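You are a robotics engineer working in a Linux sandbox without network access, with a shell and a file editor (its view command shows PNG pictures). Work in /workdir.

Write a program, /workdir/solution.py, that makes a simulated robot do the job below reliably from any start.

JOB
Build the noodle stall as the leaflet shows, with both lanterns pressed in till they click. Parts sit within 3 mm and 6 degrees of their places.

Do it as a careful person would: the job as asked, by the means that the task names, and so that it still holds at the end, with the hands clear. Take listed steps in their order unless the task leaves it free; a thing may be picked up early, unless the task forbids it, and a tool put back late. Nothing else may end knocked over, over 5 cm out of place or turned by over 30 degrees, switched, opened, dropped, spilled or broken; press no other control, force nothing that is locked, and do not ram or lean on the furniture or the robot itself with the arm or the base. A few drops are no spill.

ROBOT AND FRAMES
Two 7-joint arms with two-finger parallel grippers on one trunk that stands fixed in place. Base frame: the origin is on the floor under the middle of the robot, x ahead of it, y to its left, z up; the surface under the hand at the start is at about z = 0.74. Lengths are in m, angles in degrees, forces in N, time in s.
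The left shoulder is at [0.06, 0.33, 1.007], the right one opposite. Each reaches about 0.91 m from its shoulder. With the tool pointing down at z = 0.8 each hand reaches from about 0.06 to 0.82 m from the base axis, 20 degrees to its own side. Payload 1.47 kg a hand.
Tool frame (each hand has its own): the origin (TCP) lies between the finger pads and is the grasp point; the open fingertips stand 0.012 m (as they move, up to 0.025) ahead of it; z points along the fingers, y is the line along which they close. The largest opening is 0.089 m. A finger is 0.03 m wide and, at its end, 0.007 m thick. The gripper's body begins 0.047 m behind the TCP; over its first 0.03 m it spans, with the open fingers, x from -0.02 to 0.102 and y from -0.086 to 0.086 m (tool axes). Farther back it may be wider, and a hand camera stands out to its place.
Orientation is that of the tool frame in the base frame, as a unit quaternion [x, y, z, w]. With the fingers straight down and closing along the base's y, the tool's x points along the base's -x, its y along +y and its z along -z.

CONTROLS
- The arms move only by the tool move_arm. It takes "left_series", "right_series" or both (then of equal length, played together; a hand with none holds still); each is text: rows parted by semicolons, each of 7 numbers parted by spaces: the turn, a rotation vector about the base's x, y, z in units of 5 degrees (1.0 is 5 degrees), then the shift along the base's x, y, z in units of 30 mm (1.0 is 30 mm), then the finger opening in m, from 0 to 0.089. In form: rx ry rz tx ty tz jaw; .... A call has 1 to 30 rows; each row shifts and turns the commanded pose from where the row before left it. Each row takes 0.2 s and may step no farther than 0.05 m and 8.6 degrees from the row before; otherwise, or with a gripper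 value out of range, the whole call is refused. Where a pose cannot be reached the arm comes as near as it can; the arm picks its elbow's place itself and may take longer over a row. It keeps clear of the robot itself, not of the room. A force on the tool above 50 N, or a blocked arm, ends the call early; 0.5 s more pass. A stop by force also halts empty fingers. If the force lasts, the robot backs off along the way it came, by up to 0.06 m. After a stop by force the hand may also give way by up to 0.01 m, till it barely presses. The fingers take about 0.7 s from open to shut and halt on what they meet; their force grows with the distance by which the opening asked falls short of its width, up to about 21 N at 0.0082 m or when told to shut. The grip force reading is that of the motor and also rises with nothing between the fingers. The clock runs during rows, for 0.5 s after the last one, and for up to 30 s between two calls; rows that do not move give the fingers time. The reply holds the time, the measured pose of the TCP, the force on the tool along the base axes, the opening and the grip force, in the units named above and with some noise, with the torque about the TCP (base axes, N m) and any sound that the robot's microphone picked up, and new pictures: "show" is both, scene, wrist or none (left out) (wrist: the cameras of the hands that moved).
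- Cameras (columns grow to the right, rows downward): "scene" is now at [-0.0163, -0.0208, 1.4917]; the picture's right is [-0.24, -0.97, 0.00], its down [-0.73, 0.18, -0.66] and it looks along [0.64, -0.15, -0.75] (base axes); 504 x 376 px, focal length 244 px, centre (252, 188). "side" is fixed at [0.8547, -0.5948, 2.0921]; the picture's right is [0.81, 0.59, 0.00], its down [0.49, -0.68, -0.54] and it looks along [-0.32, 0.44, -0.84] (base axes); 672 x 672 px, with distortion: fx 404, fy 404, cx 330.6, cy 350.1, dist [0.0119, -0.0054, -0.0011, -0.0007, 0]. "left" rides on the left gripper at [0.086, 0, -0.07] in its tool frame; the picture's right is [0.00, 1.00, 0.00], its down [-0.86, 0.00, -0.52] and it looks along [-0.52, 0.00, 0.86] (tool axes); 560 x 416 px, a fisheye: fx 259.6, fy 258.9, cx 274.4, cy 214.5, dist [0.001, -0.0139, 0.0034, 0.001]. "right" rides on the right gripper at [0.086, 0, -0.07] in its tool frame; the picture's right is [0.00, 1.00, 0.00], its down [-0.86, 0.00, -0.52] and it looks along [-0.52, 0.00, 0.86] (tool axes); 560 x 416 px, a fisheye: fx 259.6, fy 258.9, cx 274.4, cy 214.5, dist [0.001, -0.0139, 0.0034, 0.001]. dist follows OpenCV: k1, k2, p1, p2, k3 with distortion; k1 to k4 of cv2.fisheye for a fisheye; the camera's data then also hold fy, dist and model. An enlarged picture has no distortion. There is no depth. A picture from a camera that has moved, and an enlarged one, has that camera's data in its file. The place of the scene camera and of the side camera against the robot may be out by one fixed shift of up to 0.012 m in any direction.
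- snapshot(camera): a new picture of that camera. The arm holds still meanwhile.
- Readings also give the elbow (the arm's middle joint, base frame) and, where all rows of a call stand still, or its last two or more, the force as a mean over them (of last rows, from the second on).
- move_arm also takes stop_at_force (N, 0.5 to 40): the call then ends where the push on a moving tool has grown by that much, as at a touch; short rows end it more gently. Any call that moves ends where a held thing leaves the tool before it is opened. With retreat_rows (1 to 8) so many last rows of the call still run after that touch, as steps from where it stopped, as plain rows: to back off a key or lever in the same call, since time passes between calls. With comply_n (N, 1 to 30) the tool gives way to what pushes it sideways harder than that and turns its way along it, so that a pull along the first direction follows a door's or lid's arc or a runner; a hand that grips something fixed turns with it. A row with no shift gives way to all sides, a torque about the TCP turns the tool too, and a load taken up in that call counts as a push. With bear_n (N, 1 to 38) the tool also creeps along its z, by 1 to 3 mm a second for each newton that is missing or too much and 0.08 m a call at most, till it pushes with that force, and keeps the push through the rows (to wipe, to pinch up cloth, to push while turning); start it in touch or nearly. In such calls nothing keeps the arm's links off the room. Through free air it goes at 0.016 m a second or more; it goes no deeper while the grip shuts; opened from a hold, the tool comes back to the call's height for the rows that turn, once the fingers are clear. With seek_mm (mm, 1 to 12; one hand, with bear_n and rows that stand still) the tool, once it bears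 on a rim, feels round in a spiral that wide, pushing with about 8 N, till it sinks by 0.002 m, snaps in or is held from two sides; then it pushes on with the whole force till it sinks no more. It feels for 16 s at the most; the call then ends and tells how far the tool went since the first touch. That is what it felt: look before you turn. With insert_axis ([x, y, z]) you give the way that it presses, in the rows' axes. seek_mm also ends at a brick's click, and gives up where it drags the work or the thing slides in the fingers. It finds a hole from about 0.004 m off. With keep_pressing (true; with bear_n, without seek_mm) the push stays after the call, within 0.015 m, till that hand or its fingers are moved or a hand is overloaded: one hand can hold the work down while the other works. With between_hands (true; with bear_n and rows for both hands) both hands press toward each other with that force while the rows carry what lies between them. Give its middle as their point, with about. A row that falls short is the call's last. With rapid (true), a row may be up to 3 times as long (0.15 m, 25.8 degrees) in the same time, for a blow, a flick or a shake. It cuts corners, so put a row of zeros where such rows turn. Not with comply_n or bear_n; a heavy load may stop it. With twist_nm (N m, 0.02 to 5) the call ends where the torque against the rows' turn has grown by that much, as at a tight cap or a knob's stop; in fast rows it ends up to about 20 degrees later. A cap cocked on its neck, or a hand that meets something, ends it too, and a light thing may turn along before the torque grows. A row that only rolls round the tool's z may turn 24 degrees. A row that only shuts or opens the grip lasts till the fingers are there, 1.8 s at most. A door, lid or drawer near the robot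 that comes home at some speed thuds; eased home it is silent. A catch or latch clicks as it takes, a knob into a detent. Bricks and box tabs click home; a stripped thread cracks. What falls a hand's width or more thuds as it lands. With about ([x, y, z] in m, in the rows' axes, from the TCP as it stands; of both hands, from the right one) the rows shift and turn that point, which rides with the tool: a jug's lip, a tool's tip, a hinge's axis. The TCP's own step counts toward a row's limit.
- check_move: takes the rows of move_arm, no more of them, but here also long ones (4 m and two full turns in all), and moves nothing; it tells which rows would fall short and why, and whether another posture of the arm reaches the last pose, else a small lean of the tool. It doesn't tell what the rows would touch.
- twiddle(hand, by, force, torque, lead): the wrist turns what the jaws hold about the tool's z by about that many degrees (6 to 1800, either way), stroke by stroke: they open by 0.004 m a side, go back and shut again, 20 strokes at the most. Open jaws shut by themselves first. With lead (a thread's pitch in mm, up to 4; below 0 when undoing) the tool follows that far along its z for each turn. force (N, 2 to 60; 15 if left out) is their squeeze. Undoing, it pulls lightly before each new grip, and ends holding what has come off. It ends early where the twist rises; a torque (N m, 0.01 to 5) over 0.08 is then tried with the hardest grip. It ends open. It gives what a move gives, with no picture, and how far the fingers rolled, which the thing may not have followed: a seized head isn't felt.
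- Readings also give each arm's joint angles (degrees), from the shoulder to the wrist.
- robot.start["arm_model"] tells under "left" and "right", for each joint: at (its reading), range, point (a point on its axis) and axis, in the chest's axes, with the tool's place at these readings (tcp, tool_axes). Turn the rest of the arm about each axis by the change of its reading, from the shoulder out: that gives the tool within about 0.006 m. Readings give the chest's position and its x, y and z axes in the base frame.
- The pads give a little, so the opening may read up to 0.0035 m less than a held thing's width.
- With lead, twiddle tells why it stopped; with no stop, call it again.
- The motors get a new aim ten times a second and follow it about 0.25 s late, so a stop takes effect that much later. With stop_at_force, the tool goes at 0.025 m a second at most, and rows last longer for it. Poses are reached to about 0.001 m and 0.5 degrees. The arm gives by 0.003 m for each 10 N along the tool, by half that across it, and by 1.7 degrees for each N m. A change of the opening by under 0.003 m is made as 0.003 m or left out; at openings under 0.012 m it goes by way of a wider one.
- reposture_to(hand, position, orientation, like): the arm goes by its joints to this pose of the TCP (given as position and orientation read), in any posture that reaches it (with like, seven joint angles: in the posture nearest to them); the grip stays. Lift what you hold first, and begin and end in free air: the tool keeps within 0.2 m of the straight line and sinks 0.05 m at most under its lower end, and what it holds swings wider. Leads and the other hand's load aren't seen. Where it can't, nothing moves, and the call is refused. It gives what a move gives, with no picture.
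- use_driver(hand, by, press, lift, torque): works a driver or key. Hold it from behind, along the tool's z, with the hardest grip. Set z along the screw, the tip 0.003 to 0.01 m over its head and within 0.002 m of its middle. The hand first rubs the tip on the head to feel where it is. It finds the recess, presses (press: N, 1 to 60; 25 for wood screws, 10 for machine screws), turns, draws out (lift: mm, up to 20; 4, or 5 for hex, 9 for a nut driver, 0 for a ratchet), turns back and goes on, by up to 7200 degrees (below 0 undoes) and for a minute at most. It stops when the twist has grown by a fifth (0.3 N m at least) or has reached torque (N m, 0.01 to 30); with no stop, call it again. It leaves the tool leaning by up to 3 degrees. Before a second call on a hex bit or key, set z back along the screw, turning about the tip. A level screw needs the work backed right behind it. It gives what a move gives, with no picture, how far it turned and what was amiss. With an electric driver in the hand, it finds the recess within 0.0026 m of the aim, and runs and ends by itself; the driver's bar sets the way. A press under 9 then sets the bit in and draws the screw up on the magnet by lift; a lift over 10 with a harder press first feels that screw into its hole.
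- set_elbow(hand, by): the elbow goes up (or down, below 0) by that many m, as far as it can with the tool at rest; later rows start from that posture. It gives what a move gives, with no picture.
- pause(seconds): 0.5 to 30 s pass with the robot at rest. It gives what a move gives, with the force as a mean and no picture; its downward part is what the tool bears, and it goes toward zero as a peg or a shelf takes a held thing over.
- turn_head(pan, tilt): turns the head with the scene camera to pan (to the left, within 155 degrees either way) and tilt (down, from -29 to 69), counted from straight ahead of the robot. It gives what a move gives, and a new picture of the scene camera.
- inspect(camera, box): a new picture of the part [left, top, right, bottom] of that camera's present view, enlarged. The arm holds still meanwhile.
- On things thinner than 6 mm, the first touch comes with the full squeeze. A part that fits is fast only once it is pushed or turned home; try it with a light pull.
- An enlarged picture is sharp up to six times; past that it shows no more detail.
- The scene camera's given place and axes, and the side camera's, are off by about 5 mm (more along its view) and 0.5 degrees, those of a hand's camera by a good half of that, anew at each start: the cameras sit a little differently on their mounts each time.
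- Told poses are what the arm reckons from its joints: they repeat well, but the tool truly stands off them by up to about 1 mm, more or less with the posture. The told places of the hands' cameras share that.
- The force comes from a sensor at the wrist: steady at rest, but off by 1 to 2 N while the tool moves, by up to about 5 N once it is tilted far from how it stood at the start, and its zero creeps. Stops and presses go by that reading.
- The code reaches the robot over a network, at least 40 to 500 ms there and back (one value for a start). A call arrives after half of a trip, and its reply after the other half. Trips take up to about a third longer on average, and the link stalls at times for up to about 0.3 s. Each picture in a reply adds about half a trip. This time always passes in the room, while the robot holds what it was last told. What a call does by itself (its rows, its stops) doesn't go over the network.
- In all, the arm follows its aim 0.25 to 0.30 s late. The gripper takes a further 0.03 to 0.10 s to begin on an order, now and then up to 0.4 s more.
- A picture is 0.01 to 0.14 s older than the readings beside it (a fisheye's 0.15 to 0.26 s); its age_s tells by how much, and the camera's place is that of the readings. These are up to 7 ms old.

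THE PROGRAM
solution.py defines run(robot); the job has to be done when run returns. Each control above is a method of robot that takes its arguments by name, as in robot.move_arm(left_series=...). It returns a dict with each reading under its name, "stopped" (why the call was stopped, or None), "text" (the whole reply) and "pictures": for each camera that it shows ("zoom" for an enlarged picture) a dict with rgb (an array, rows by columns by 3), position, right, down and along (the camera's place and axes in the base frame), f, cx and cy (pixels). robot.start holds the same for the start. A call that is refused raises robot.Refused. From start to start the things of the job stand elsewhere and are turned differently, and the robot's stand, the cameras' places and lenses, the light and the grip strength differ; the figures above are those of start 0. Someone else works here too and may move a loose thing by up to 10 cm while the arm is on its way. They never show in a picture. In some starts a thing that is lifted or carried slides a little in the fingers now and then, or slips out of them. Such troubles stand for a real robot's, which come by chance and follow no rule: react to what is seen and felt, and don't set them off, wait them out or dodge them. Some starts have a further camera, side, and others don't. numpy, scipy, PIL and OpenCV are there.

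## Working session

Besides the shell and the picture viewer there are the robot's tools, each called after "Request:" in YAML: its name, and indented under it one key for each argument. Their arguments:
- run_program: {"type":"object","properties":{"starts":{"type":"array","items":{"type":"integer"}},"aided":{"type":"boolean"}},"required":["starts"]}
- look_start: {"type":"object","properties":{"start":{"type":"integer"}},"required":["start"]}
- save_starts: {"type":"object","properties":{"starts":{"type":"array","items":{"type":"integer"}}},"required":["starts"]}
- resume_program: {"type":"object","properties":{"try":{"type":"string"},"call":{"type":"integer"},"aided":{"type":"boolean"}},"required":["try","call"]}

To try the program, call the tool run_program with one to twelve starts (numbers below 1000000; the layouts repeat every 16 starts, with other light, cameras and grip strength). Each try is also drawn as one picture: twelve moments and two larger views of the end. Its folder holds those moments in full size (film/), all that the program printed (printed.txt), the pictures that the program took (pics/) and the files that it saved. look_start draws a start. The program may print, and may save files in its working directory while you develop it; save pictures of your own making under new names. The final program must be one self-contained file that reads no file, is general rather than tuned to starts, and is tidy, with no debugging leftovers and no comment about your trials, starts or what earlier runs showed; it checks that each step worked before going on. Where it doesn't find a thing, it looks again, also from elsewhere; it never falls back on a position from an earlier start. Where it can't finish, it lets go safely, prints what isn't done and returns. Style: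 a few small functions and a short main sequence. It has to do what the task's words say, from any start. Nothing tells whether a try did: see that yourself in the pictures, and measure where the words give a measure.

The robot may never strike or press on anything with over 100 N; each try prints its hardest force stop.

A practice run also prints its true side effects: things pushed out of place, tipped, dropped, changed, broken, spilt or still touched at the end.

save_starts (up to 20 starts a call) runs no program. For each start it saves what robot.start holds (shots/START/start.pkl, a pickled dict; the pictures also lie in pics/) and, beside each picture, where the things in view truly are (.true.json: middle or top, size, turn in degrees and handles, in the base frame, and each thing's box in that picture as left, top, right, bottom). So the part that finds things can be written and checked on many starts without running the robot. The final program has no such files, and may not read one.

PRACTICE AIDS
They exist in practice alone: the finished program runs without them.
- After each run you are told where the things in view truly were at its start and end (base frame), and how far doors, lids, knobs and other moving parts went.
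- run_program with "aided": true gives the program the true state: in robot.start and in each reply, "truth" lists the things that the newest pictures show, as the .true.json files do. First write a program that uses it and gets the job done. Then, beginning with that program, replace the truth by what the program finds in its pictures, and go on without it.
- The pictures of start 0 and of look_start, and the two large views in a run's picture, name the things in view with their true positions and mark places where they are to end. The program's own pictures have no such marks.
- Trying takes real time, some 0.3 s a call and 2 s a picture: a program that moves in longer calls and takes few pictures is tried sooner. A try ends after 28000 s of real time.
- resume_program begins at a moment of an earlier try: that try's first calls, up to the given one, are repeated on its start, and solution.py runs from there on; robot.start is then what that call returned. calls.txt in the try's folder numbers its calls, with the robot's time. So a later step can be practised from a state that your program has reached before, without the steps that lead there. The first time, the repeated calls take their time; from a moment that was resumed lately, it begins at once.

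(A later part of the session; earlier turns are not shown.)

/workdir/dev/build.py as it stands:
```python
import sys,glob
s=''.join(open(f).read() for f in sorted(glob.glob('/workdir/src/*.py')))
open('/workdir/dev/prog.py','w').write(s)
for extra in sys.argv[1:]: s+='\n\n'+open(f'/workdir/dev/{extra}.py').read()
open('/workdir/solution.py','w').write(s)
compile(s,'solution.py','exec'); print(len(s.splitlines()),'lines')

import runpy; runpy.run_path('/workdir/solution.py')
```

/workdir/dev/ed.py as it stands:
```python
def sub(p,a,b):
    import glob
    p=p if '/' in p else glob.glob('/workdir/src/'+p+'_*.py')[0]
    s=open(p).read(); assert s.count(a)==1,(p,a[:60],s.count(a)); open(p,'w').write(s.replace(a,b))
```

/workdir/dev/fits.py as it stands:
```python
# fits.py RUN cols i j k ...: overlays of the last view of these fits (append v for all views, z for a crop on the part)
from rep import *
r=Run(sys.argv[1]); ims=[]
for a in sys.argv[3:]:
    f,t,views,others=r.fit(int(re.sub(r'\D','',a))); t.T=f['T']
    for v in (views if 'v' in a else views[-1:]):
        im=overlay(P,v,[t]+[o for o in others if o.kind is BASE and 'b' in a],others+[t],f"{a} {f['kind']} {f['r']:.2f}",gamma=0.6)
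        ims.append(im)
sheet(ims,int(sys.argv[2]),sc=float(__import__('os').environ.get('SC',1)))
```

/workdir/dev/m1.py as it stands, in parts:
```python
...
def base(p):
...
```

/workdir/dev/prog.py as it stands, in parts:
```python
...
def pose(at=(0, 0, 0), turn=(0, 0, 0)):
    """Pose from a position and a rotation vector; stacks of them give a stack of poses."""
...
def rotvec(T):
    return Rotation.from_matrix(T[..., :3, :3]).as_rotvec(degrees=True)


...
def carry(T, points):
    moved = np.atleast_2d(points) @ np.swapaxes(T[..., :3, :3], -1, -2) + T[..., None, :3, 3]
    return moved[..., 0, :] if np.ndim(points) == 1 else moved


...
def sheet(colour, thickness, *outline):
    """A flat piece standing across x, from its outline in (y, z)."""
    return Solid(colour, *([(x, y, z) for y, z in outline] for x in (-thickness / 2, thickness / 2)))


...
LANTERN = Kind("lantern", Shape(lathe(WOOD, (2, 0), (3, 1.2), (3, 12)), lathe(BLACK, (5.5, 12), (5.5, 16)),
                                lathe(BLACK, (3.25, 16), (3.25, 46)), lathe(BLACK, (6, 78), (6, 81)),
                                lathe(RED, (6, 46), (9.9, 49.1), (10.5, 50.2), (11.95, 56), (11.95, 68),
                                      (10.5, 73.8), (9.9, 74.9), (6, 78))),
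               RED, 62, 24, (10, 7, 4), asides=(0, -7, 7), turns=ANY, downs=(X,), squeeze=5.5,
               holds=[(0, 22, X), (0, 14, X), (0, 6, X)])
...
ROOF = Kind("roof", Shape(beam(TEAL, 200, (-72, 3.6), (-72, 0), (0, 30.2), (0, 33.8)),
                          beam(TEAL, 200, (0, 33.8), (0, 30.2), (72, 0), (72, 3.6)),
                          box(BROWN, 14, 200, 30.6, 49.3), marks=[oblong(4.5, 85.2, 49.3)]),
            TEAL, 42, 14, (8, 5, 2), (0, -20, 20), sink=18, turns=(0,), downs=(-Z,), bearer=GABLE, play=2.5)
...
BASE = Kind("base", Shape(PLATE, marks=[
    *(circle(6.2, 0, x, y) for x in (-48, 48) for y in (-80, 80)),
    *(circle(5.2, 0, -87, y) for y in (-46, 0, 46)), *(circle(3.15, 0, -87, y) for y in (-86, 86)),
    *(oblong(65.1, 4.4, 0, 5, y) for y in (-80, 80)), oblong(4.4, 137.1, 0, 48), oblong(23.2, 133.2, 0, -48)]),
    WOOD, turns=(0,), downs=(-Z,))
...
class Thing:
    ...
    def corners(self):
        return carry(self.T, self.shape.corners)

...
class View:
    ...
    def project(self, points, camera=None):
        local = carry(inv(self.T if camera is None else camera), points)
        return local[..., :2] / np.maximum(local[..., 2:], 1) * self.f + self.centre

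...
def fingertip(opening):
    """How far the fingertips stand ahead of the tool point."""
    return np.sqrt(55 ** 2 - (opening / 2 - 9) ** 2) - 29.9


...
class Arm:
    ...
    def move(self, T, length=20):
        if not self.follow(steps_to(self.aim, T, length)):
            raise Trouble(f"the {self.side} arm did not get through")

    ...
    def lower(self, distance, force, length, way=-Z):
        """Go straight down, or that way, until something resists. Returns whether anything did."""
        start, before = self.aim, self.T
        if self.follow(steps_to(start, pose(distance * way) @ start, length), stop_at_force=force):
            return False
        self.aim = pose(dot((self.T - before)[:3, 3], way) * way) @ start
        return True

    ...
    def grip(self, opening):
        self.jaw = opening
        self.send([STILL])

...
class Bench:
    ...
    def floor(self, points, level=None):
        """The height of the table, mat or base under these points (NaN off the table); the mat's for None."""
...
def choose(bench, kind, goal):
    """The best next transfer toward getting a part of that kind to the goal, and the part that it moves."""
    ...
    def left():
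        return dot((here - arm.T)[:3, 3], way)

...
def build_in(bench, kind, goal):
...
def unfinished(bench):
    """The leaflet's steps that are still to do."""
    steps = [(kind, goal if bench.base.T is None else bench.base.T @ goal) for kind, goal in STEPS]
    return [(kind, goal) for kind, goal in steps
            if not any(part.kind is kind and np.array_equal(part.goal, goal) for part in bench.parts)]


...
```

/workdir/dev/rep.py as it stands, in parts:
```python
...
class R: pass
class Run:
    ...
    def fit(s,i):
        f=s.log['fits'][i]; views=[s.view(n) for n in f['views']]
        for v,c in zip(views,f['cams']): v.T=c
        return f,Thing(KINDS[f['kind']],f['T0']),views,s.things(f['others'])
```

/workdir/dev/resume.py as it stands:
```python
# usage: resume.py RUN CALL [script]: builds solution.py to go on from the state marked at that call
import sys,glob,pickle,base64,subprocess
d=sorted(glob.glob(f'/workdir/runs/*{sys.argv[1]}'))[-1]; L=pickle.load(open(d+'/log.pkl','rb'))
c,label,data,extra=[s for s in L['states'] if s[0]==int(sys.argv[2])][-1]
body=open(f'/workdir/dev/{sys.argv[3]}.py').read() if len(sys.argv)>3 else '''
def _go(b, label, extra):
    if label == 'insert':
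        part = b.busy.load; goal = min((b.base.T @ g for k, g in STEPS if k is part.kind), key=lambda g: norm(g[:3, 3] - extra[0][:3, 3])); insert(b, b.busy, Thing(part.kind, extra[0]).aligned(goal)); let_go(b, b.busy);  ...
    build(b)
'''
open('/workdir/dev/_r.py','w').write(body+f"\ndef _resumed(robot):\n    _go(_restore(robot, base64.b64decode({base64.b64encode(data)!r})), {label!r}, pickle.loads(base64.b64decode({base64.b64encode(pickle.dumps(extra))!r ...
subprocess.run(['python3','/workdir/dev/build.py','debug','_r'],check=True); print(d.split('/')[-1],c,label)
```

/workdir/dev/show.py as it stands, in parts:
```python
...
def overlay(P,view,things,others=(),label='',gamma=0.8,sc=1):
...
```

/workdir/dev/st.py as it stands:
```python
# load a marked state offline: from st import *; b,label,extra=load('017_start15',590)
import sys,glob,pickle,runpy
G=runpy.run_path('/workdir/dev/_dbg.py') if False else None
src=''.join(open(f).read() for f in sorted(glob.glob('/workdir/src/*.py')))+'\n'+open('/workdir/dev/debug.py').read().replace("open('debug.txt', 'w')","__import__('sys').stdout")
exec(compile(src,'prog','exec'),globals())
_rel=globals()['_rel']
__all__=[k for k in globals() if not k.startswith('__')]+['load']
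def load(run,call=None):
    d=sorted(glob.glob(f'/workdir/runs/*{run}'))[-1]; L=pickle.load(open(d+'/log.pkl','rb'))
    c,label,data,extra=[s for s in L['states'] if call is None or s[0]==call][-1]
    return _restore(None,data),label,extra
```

```bash
cd /workdir/dev; python3 - <<'E'
from ed import sub
sub('g','arm.grip(kind.width + 2)','arm.grip(arm.span + 2)')
E
awk -F'[|\\]]' '$2>=614 && $2<=665' ../runs/042_start61/debug.txt | cut -c1-200; python3 fits.py 042_start61 3 334 336 338; python3 - <<'E'
import st; from st import *
G=choose.__globals__
for c in (614,):
    b,_,_=load('042_start61',c)
    goal=[g for k,g in unfinished(b)][0]
    m,part=choose(b,LANTERN,goal)
    print(m.arm.side,m.grip.width,m.grip.opening,m.grip.cost,_rel(m.here)); print(m.grip.pose.round(2)); print((inv(part.T)@m.here).round(2))
E
```

```text
[1114|614]   fit#330 base [232] 0.34 moved [ 0.1 -0.1  0. ] [ 0. -0. -0.]
[1114|614]   fit#331 lantern [229, 230, 231] 0.77 moved [-0.1 -0.1  0.9] [ 0.3  0.8 -0.4]
[1114|614]   DONE lantern foot [ 0.53 -0.57  0.52] rot [-0.54 -0.51  0.1 ]
[1114|614] STEP lantern [-87. -86. -12.] tilt 0.0 yaw -0.0
[1114|614]   plan lantern [-129.8 -384.5  -15.1] tilt 81.1 yaw 57.4 cost 16.6 final False 9s
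[1137|617]       off by [-1.87 -0.14 -2.03] [-10.6, 20.1, -12.9, 116.0, 0.9, 49.1, -40.2]
[1137|618]   fit#332 lantern [233] 0.76 moved [ 1.8 -1.6  1.4] [-0.2  0.3 -0.4]
[1137|618]   fit#334 lantern [233] 0.76 moved [ 1.9 -1.6  1.5] [-0.9  0.1 -0.5]
[1146|622]   TROUBLE the fingers missed the lantern
[1153|626]   find#11 lantern 234 [-133.1 -385.4  -14.8] tilt 81.8 yaw 60.7
[1153|626]   plan lantern [-133.1 -385.4  -14.8] tilt 81.8 yaw 60.7 cost 19.3 final False 11s
[1169|630]   fit#336 lantern [235] 0.84 moved [1.7 0.5 0.7] [ 0.2 -0.9 -0.6]
[1179|635]   TROUBLE the fingers missed the lantern
[1186|639]   find#12 lantern 236 [-132.2 -411.9  -20.3] tilt 84.2 yaw 45.4
[1186|639]   plan lantern [-132.2 -411.9  -20.3] tilt 84.2 yaw 45.4 cost 19.1 final False 12s
[1200|642]   fit#338 lantern [237] 0.28 moved [-0.9  1.3  0.5] [ 0.1  0.3 -0.6]
[1200|642]   fit#339 lantern [237] 0.31 moved [-0.1  1.4  0.1] [0.1 0.4 0.5]
[1200|642]   fit#340 lantern [237] 0.46 moved [-4.7  2.6  4.2] [-0.7 -1.9 -1.6]
[1200|642]   fit#341 lantern [237] 0.58 moved [ 0.9 -0.5  2. ] [-0.1  0.4  0. ]
[1200|642]   plan lantern [-135.7 -408.1  -15.9] tilt 82.6 yaw 34.1 cost 12.5 final True 5s
[1209|645]   fit#342 lantern [238] 0.59 moved [ 1.6 -0.6  1.7] [-0.1 -0.5 -0.2]
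[1209|645]   fit#343 lantern [238] 0.77 moved [ 2.5 -0.6  2.3] [-0.4 -0.8 -0.5]
[1209|645]   fit#344 lantern [238] 0.60 moved [ 2.  -0.7  2.1] [-0.3 -0.7 -0.3]
[1209|645]   fit#345 lantern [238] 0.77 moved [ 2.  -0.5  1.9] [-0.3 -0.6 -0.4]
[1220|651]     shut right 22.6 [ -69.1 -417.6   18.5] tilt 21.1 yaw -8.3 roll -16 f [-0.6  0.5  2.4]
[1230|654]       joints right [ -21.    5.   16.  147.  111.   44. -150.]
[1230|656]     corrected right [0.73 2.93 0.32] [-0.06 -0.03  0.03]
[1230|658]   fit#349 lantern [239, 240, 241, 242] 0.75 moved [0.8 1.4 0.2] [-1.9  2.   0.6]
[1230|658]   fit#351 lantern [241, 242] 0.89 moved [0.9 1.1 0.1] [-2.   2.   0.1]
[1230|658]   fit#352 lantern [239, 240, 241, 242] 0.76 moved [-0.2  0.3  0.1] [0.2 0.1 1.2]
[1230|658]   fit#353 lantern [241, 242] 0.89 moved [0.9 1.1 0.1] [-2.1  2.   0.1]
[1230|658]   sight foot [-2.15  3.78 28.58] rot [-1.6   2.28  0.03] | seat 
[1239|662]       off by [-1.62  0.81 -0.14] [-22.0, 7.1, 15.6, 148.4, 116.5, 47.1, -156.8]
[1244|663]     lower 21.2 F6: went 15.4 hit True f [-0.1 -1.7 -0.5] [-86.3 -85.9 -10.1] tilt 0.5 yaw 51.2
[1245|664]     shut right 23.0 [-103.6 -101.7   55.2] tilt 62.8 yaw 43.4 roll -160 f [ 0.1 -1.7 -1.1]
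[1248|665]     !  | heard: snap
[0|614]   plan lantern [-129.8 -384.5  -15.1] tilt 81.1 yaw 57.4 cost 18.0 final False 11s
right 11 17 4.0 [-106.6 -377.7   11.2] tilt 6.1 yaw 16.4
[[-0.   -1.   -0.    0.  ]
 [-0.26  0.   -0.97 22.21]
 [ 0.97 -0.   -0.26 27.95]
 [ 0.    0.    0.    1.  ]]
[[  0.26  -0.13   0.96 -22.01]
 [ -0.03  -0.99  -0.13   2.93]
 [  0.97  -0.    -0.26  27.95]
 [  0.     0.     0.     1.  ]]
```

View /workdir/v.png

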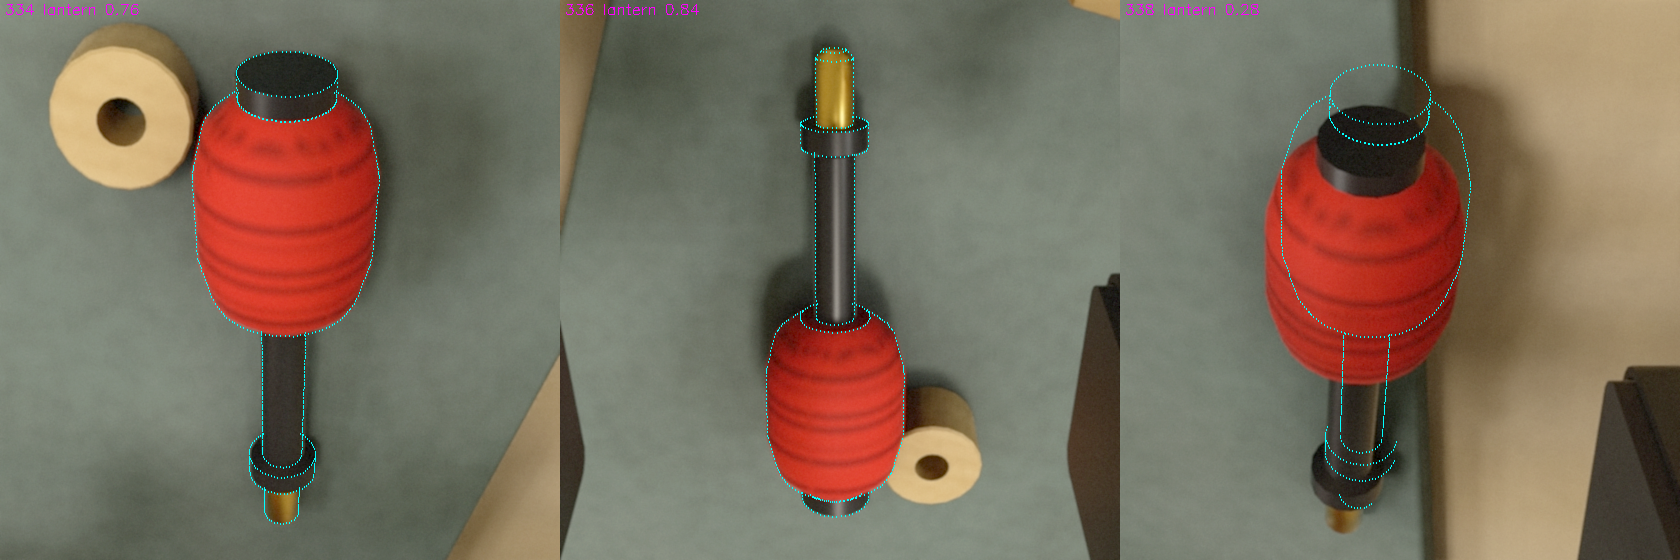

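```bash
cd /workdir/dev; python3 - <<'E'
from ed import sub
sub('g','''    """Grip the part as planned, and lift it. For one that lies flat, the fingertips first feel for the floor."""
    arm, here, flat = move.arm, move.here, not part.kind.round and abs(part.T[2, 0]) > 0.9
''','''    """Grip the part as planned, and lift it. For one that lies flat or low, the fingertips first feel for the floor."""
    arm, here, flat = move.arm, move.here, not part.kind.round and abs(part.T[2, 0]) > 0.9
    low = move.grip.width < 14 and carry(here, fingertip(move.grip.width) * Z)[2] < part.corners[:, 2].min() + 7
''')
sub('g','arm.lower(left() + 7 * flat, 5, 2, way)','arm.lower(left() + 7 * (flat or low), 5, 2, way)')
E
cat > s_one.py <<'E'
def _go(b, label, extra):
    kind, goal = unfinished(b)[0]; build_in(b, kind, goal)
E
python3 resume.py 042_start61 614 s_one
```

```text
1941 lines
042_start61 614 step
```

Request:
resume_program:
  try: "042_start61"
  call: 614

```text
start 61: the program ran to its end; ended at 1240 s after 55 calls; force stops 0; side effects: none; picture: runs/044_start61/film.png
truly, at the start (base frame, m): stall post middle [0.68, -0.322, 0.817], turned -90.0 degrees; stall post middle [0.68, -0.382, 0.817], turned -90.0 degrees; stall post middle [0.68, -0.442, 0.817], turned -90.0 degrees; stall post middle [0.68, -0.502, 0.817], turned -90.0 degrees; peg stool middle [0.62, -0.322, 0.77], turned -90.0 degrees; peg stool middle [0.845, -0.473, 0.761], turned -86.0 degrees; peg stool middle [0.489, -0.573, 0.77], turned -162.0 degrees; menu wall middle [0.51, 0.143, 0.803], turned -90.0 degrees; window wall middle [0.462, 0.193, 0.788], turned -90.0 degrees; window wall middle [0.462, 0.093, 0.788], turned -90.0 degrees; counter block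 middle [0.594, -0.282, 0.775], turned -179.0 degrees; counter plank middle [0.415, -0.152, 0.762], turned -90.0 degrees; noodle pot middle [0.429, -0.365, 0.764], turned -146.0 degrees; gable beam middle [0.565, -0.382, 0.774], turned 0.0 degrees; gable beam middle [0.417, -0.517, 0.774], turned 4.0 degrees; shop curtain middle [0.462, -0.427, 0.77], turned -90.0 degrees
truly, at the end (base frame, m): stall post middle [0.578, -0.078, 0.823], turned -62.0 degrees; stall post middle [0.673, -0.237, 0.823], turned -78.0 degrees; stall post middle [0.673, -0.077, 0.823], turned -60.0 degrees; stall post middle [0.578, -0.237, 0.823], turned -61.0 degrees; peg stool middle [0.538, -0.111, 0.776], turned -149.0 degrees; peg stool middle [0.538, -0.204, 0.776], turned 148.0 degrees; peg stool middle [0.538, -0.158, 0.776], turned -108.0 degrees; menu wall middle [0.675, -0.157, 0.809], turned -90.0 degrees; window wall middle [0.63, -0.237, 0.794], turned -179.0 degrees; window wall middle [0.629, -0.077, 0.794], turned -180.0 degrees; counter block middle [0.577, -0.157, 0.781], turned -90.0 degrees; counter plank middle [0.578, -0.158, 0.81], turned -90.0 degrees; noodle pot middle [0.579, -0.158, 0.822], turned -74.0 degrees; gable beam middle [0.565, -0.382, 0.774], turned 0.0 degrees; gable beam middle [0.417, -0.517, 0.774], turned 4.0 degrees; shop curtain middle [0.462, -0.427, 0.77], turned -90.0 degrees
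```

```bash
cd /workdir; cut -c1-200 runs/044_start61/debug.txt; for d in runs/042_*; do echo $d $(grep -c "F1:.*hit True" $d/debug.txt) $(grep -c seek $d/debug.txt) snap $(grep -c "heard: snap" $d/debug.txt) $(grep -h "DONE roof" $d/debug.txt | cut -d' ' -f5-) $(grep -h "DONE sign" $d/debug.txt | cut -d' ' -f5-); done
```

```text
[0|614] STEP lantern [-87. -86. -12.] tilt 0.0 yaw -0.0
[0|614]   plan lantern [-129.8 -384.5  -15.1] tilt 81.1 yaw 57.4 cost 18.0 final False 11s
[1141|617]       off by [-1.47  0.26 -1.23] [-10.6, 20.2, -12.8, 115.7, 0.9, 49.5, -40.1]
[1141|618]   fit#0 lantern [0] 0.78 moved [ 1.5 -1.4  1.2] [-0.2  0.3 -0.4]
[1141|618]   fit#2 lantern [0] 0.78 moved [ 1.6 -1.4  1.3] [-1.1 -0.  -0.6]
[1152|622]     shut right 11.3 [-104.9 -378.8    6.9] tilt 6.5 yaw 16.2 roll -39 f [-0.5  0.1  2.6]
[1159|625]       joints right [ -7.  22. -18. 118.  10.  48.   6.]
[1163|627]     lower 16.3 F6: went 16.7 hit False f [ 0.  -0.2 -0.2] [-139.  -353.1   -2.1] tilt 81.7 yaw 4.0
[1166|628]     lower 12.0 F4: went 11.1 hit False f [-0.1 -0.5 -0.3] [-138.7 -353.1  -13.2] tilt 81.7 yaw 4.0
[1178|635]   find#0 lantern 1 [-141.8 -355.   -10.4] tilt 83.8 yaw 13.9
[1178|635]   plan lantern [-141.8 -355.   -10.4] tilt 83.8 yaw 13.9 cost 10.4 final True 7s
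[1184|638]   fit#4 lantern [2] 0.38 moved [ 1.4 -0.1 -1.5] [-0.2 -0.7 -2.2]
[1184|638]   fit#5 lantern [2] 0.66 moved [ 0.8 -0.3  0.9] [-0.7 -1.6 -2.2]
[1184|638]   fit#6 lantern [2] 0.66 moved [ 2.3 -0.3 -0.6] [-0.  -3.  -4.1]
[1194|642]     shut right 23.0 [ -85.1 -393.7   16.5] tilt 31.2 yaw -38.4 roll 2 f [0.  0.1 0.3]
[1207|646]       joints right [ 23.   4.   1. 143. -92.  39. 134.]
[1207|650]   fit#11 lantern [3, 4, 5, 6] 0.72 moved [ 0.6  0.7 -0. ] [ 0.2  2.8 -1.5]
[1207|650]   fit#12 lantern [3, 4, 5, 6] 0.72 moved [-0.   0.   0.1] [-0.4  0.1 -1.4]
[1207|650]   fit#13 lantern [5, 6] 0.81 moved [ 1.1 -0.6  0.1] [ 2.5  4.7 -0. ]
[1207|650]   fit#14 lantern [3, 4, 5, 6] 0.68 moved [-0.4  1.3 -1. ] [-2.2 -0.1 -1.7]
[1207|650]   fit#15 lantern [5, 6] 0.83 moved [ 1.3 -0.8  0.2] [ 2.8  5.1 -0. ]
[1207|650]   fit#16 lantern [3, 4, 5, 6] 0.68 moved [-0.6  1.5 -1.1] [-2.2 -0.5 -1.2]
[1207|650]   sight foot [-1.67  1.42 26.9 ] rot [-0.56  3.1  -0.09] | seat 
[1221|655]     lower 21.0 F6: went 15.2 hit True f [-0.4 -1.4 -1.4] [-86.3 -85.9 -10.1] tilt 0.4 yaw -23.2
[1222|656]     shut right 23.8 [-105.3  -77.8   58.9] tilt 53.1 yaw -29.6 roll 148 f [-0.3 -1.3 -2. ]
[1225|657]     !  | heard: snap
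[1230|661]       relax from f [-1.6 -1.8 17.3] went [-0.9  0.2  0.6] [0.48 1.15 0.39]
[1230|661]     press (20,) went [-0.8  0.3 -2.9] f [0.5 0.6 0.3] [-85.3 -87.4 -12.1] tilt 2.4 yaw -23.3
[1238|669]   fit#20 lantern [7, 8, 9, 10] 0.79 moved [ 0.3 -0.   0.9] [ 0.7  1.3 -0.4]
[1238|669]   DONE lantern foot [ 0.53 -0.69  0.67] rot [-0.71 -0.55  0.1 ]
[1238|669] end 761s real
runs/042_start56 9 0 snap 2 roof foot [ 0.34 0.28 -0.17] rot [-0.14 -0.02 0.12] sign foot [0.25 1.72 1.39] rot [ 0.89 -0.24 -0.3 ]
runs/042_start57 0 0 snap 2 roof foot [0.01 0.33 0.35] rot [0.06 0.02 0.08] sign foot [-0.08 0.4 1.55] rot [-0.37 -0. -0.1 ]
runs/042_start58 4 1 snap 2 roof foot [ 1.29 -0.6 -0.59] rot [ 0.13 -0.28 0.03] sign foot [ 0.65 -0.12 0.24] rot [ 0.35 0.15 -0.06]
runs/042_start59 1 0 snap 2 roof foot [ 0.63 0.21 -0.03] rot [-0.02 0.04 0.11] sign foot [0.61 1.65 0.67] rot [ 1.29 -0.16 0.29]
runs/042_start60 0 0 snap 2 roof foot [ 0.64 0.09 -0.21] rot [-0. 0.12 -0.17] sign foot [0.19 0.27 1. ] rot [1.5 0.14 0.27]
runs/042_start61 10 0 snap 2 roof foot [ 0.89 -1.41 -0.27] rot [-0.02 0.14 -0.04] sign foot [ 0.35 -0.27 2.04] rot [ 1.38 -0.38 0.12]
runs/042_start63 0 0 snap 2 roof foot [0.38 0.26 1.71] rot [0.07 0.7 0.13] sign foot [0.88 0.2 1.37] rot [-0.06 -0.13 0.06]
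runs/042_start67 0 1 snap 2 roof foot [1.39 0.62 0.62] rot [ 0.35 -0.43 0.47] sign foot [ 0.38 -1.2 1.49] rot [-1.25 0.29 0.3 ]
```

```bash
cd /workdir/dev; python3 - <<'E'
from ed import sub
sub('g','or arm.lower(12, 4, 1)','or arm.lower(16, 4, 1)')
E
python3 build.py; python3 - <<'E'
from rep import *
ims=[]
for d in sorted(glob.glob('/workdir/runs/04[12]_*')):
    r=Run(d.split('/')[-1]); i=[i for i,f in enumerate(r.log['fits']) if f['kind']=='sign'][-1]
    f,t,views,others=r.fit(i); t.T=f['T']
    roof=[o for o in others if o.kind is ROOF][0]; base=[o for o in others if o.kind is BASE][0]
    for _ in range(3): a=fit(t,views,others,(1.5,1.5,2,2,2,1))
    for _ in range(2): b=fit(roof,views,[o for o in others if o is not roof]+[t],(1,1,1,1,1,1))
    D=inv(roof.T)@t.T; R=inv(base.T)@roof.T
    print(d[-11:],len(views),f'{a:.2f} {b:.2f}','sign-roof',D[:3,3]-(0,0,40.3),rotvec(D),' roof',R[:3,3]-(0,0,133),rotvec(R))
    if d[-2:] in('61','55','52','67'):
        v=views[-2]; im=overlay(P,v,[t],others+[t],'',gamma=0.6); c=v.project(t.hub).astype(int); p=np.pad((255*(v.rgb/255)**0.7).astype(np.uint8),((100,100),(100,100),(0,0)))
        ims.append(cv2.resize(p[c[1]:c[1]+170,c[0]+15:c[0]+185],None,fx=2.3,fy=2.3,interpolation=cv2.INTER_CUBIC))
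sheet(ims,4,sc=1)
E
```

```text
1762 lines
041_start52 4 0.87 0.81 sign-roof [-0.14  0.98  1.57] [-0.26 -0.    0.01]  roof [ 0.66  1.33 -0.37] [ 0.19 -0.16  0.01]
041_start53 4 0.90 0.88 sign-roof [-0.04  0.73  0.94] [-0.08  0.1   0.  ]  roof [ 0.35 -0.39 -0.5 ] [ 0.24 -0.07 -0.01]
041_start54 4 0.92 0.91 sign-roof [-0.03  0.22  0.7 ] [ 0.02  0.11 -0.02]  roof [0.63 0.43 0.21] [0.11 0.03 0.09]
041_start55 4 0.85 0.93 sign-roof [0.15 1.05 1.64] [ 0.7  -0.27 -0.03]  roof [0.92 0.61 0.38] [-0.15 -0.07 -0.12]
041_start64 4 0.87 0.80 sign-roof [-0.06 -0.14  1.21] [-0.09 -0.15  0.27]  roof [ 0.2   0.18 -0.24] [-0.26  0.03 -0.01]
042_start56 4 0.90 0.84 sign-roof [ 0.02 -0.19  1.56] [-1.15 -0.24 -0.28]  roof [ 0.26  1.3  -0.  ] [ 0.28 -0.02  0.  ]
042_start57 4 0.87 0.84 sign-roof [-0.06  0.97  1.15] [ 0.31 -0.06 -0.19]  roof [0.08 0.28 0.27] [ 0.1  -0.04  0.1 ]
042_start58 4 0.67 0.76 sign-roof [-0.19  0.47  0.86] [-0.05  0.25 -0.11]  roof [ 0.92 -0.42 -0.69] [ 0.34 -0.1   0.05]
042_start59 4 0.89 0.89 sign-roof [0.07 0.49 0.87] [ 0.06 -0.13  0.17]  roof [ 0.51  0.21 -0.07] [0.14 0.   0.14]
042_start60 4 0.82 0.82 sign-roof [-0.11 -0.62  1.45] [-0.2  -0.02  0.25]  roof [ 0.29  0.01 -0.11] [0.28 0.1  0.04]
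042_start61 4 0.79 0.74 sign-roof [-0.01  2.02  2.53] [ 1.11 -0.2   0.08]  roof [ 0.49 -2.02 -0.48] [ 0.32 -0.17  0.03]
042_start63 4 0.88 0.89 sign-roof [0.12 1.06 1.74] [ 0.84 -0.1   0.  ]  roof [ 0.79 -0.56  0.12] [-0.16 -0.02  0.06]
042_start67 4 0.88 0.88 sign-roof [0.  0.3 0.4] [ 0.24  0.05 -0.03]  roof [ 0.25 -0.77  0.29] [0.07 0.19 0.3 ]
```

View /workdir/v.png

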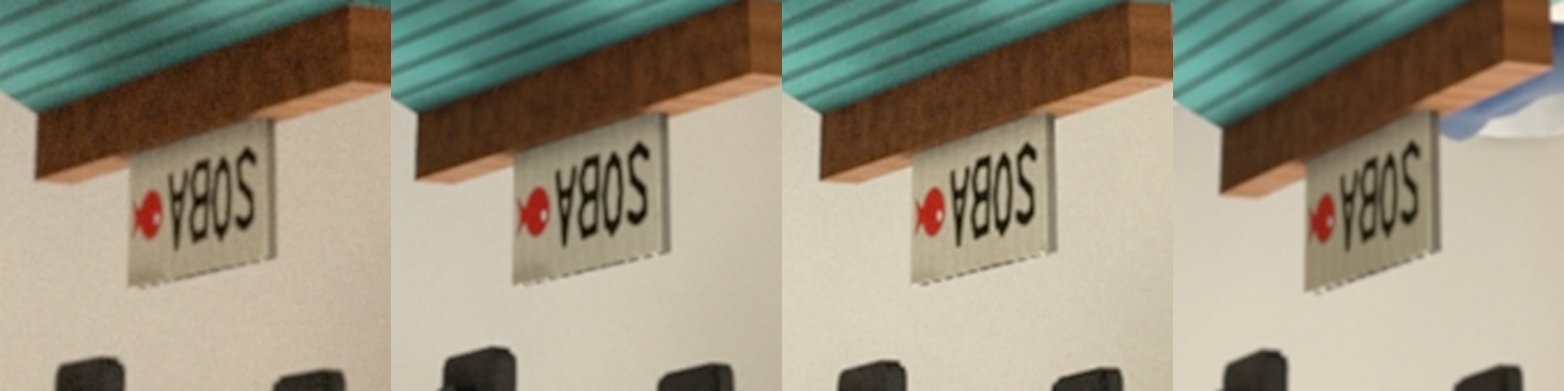

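```bash
cd /workdir; for d in runs/04[12]_*; do sed -n '/STEP sign/,$p' $d/debug.txt | grep -E "lower .*hit True|press|seek" | cut -c1-130 | tr '\n' ' ' | sed 's/  */ /g' | cut -c1-260; echo; done; echo; for d in runs/042_*; do sed -n '/STEP window/,/DONE window/p' $d/debug.txt | grep -E "lower .*hit True|press|seek" | cut -c1-130 | head -2; done
```

```text
[1603|921] lower 17.9 F6: went 11.5 hit True f [-0.5 0.1 1.4] [ 1.4 2.3 175.7] tilt 1.6 yaw 0.3 [1609|925] press (7,) went [-0.9 -0.6 -0.6] f [0.1 0.1 0.9] [ 0.4 2.2 175.1] tilt 0.9 yaw 0.5 

[1496|848] lower 17.3 F6: went 10.9 hit True f [-0.4 0.2 2. ] [ 0.6 0.1 175.3] tilt 1.9 yaw -0.1 [1501|851] press (7,) went [-0.7 -0.3 -0.6] f [-0.1 0.4 1.4] [ -0.4 0.4 174.7] tilt 1.0 yaw 0.0 

[1615|942] lower 18.3 F6: went 13.5 hit True f [-0.1 0.5 1. ] [ 1.1 0.2 174.2] tilt 1.9 yaw 0.2 

[1450|936] lower 18.5 F6: went 12.0 hit True f [-0.2 -0.7 0.5] [ 3.3 1.3 176.7] tilt 1.8 yaw 0.1 [1455|940] press (7,) went [-1.4 -0.6 -1.1] f [-0.1 -0.5 0.6] [ 1.7 1.1 175.6] tilt 1.1 yaw 0.3 

[1434|902] lower 18.2 F6: went 11.5 hit True f [-0.4 0.6 0.5] [ 0.9 1. 175.8] tilt 2.0 yaw 0.2 [1440|906] press (7,) went [ 0.1 -0. -0.6] f [-0.3 0.7 0.8] [ 0.7 0.2 175.2] tilt 1.1 yaw 0.1 

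[1123|799] lower 18.0 F6: went 12.2 hit True f [0.3 0.3 0.8] [ 0.4 1.6 175.3] tilt 1.5 yaw -0.0 [1129|804] press (7,) went [-0.3 -0.8 -0.6] f [0.6 0.3 0.6] [ 0.3 1.4 174.7] tilt 0.7 yaw -0.0 

[1167|851] lower 18.3 F6: went 12.0 hit True f [ 0. -0.5 1.4] [ 0.8 0.9 175.9] tilt 1.7 yaw 0.3 [1171|854] press (7,) went [-0.5 -0.9 -0.4] f [ 0.5 -0.2 0.9] [ -0.1 0.4 175.5] tilt 1.2 yaw 0.4 

[1232|853] lower 18.1 F6: went 11.5 hit True f [-1. -0.4 1.6] [ 1.7 -0.6 175.6] tilt 2.2 yaw 0.3 [1236|856] press (7,) went [-0.8 -1.1 -0.9] f [-0.6 0. 1.2] [ 0.6 -1.2 174.7] tilt 1.5 yaw 0.3 

[1192|825] lower 17.7 F6: went 11.7 hit True f [-0.6 0.9 0.2] [ 1.1 -0.1 175.2] tilt 1.6 yaw 0.3 [1197|829] press (7,) went [ 0.1 -0.8 -0.8] f [-0.8 1. -0.1] [ 1.2 -0.2 174.4] tilt 0.7 yaw 0.3 

[1314|853] lower 18.2 F6: went 11.3 hit True f [1.2 0.4 1.1] [ 0.4 -0.4 175.8] tilt 1.5 yaw -0.1 [1320|857] press (7,) went [-0.6 -0.7 -0.6] f [1. 0.3 0.9] [ -0.3 -0.7 175.2] tilt 1.0 yaw -0.1 

[1576|854] lower 18.2 F6: went 11.7 hit True f [-0.4 -0.5 1.1] [ 0.9 -1.1 175.7] tilt 1.7 yaw -0.2 [1582|858] press (7,) went [ 0. -0.7 -0.4] f [-0.3 -0.6 0.9] [ 0.5 -1.4 175.3] tilt 1.2 yaw -0.1 

[1458|877] lower 17.5 F6: went 11.1 hit True f [-0.3 0.3 0.1] [ 2.6 -0.3 176.1] tilt 1.9 yaw 0.1 [1465|882] press (7,) went [-1.21 -0.49 -1.3 ] f [-0.2 0.2 0.1] [ 1.3 0.1 174.8] tilt 0.7 yaw 0.3 

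[1281|876] lower 17.6 F6: went 13.0 hit True f [-0.3 -0.7 0.3] [ 1.9 -0.6 173.9] tilt 1.3 yaw 0.4 


[413|267]     lower 21.1 F6: went 15.5 hit True f [ 0.4 -0.4  0.8] [  4.6 -80.2 -10.4] tilt 2.5 yaw -90.0
[418|271]     press (7,) went [-0.3 -0.4 -0.1] f [ 0.9 -0.1  0.6] [  4.5 -80.6 -10.5] tilt 2.4 yaw -90.0
[453|299]     lower 20.8 F6: went 15.2 hit True f [ 0.3 -0.3  0.5] [  5.2 -80.1 -10.4] tilt 2.3 yaw -89.9
[458|303]     press (7,) went [-0.7 -0.4 -0.2] f [0.5 0.1 1.3] [  4.5 -80.5 -10.6] tilt 2.3 yaw -89.9
[438|273]     lower 21.8 F6: went 16.6 hit True f [-0.8  0.1  0.5] [  5.3 -79.8 -10.9] tilt 2.1 yaw -90.2
[482|312]     lower 20.9 F6: went 15.7 hit True f [-0.1 -1.   0.1] [  5.1  79.6 -10.8] tilt 2.1 yaw -90.0
[468|292]     lower 21.5 F6: went 16.0 hit True f [-0.1  0.6  0.3] [  5.  -80.7 -10.5] tilt 2.4 yaw -90.0
[475|297]     press (7,) went [-0.4 -0.3  0.4] f [ 0.4  1.  -1. ] [  4.7 -80.7 -10.1] tilt 2.3 yaw -90.0
[442|270]     lower 20.6 F6: went 15.1 hit True f [0.1 0.1 1.1] [  5.1 -79.5 -10.5] tilt 2.3 yaw -90.2
[447|274]     press (7,) went [-0.4  0.1  0. ] f [ 0.9 -0.3  1.3] [  4.7 -79.6 -10.5] tilt 2.3 yaw -90.2
[568|279]     lower 21.1 F6: went 15.5 hit True f [ 0.1 -1.   0.6] [  5.  -78.9 -10.4] tilt 2.4 yaw -90.0
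[574|283]     press (7,) went [-0.7 -0.5 -0. ] f [ 1.  -0.4  0.7] [  4.5 -79.4 -10.4] tilt 2.3 yaw -90.0
[505|281]     lower 21.0 F6: went 15.2 hit True f [0.3 0.5 0.3] [  5.  -79.9 -10.2] tilt 2.5 yaw -89.9
[512|286]     press (7,) went [-0.5  0.4  0.2] f [0.4 0.6 0.4] [  4.2 -79.8 -10. ] tilt 2.8 yaw -89.9
[476|293]     lower 20.4 F6: went 5.1 hit True f [ 0.  -0.5 -0.4] [  5.3 -79.9  -0.7] tilt 2.4 yaw -90.1
[480|296]     press (7,) went [ -1.91  -0.81 -10.1 ] f [-0.1 -0.2  0.7] [  4.  -80.9 -10.8] tilt 2.0 yaw -90.0
```

```bash
cd /workdir/dev; python3 - <<'E'
from ed import sub
sub('b','(0, -18, 18), sink=9,','(0, -18, 18), sink=8,')
sub('b','173.3','174.3')
E
python3 build.py debug
```

```text
1934 lines
```

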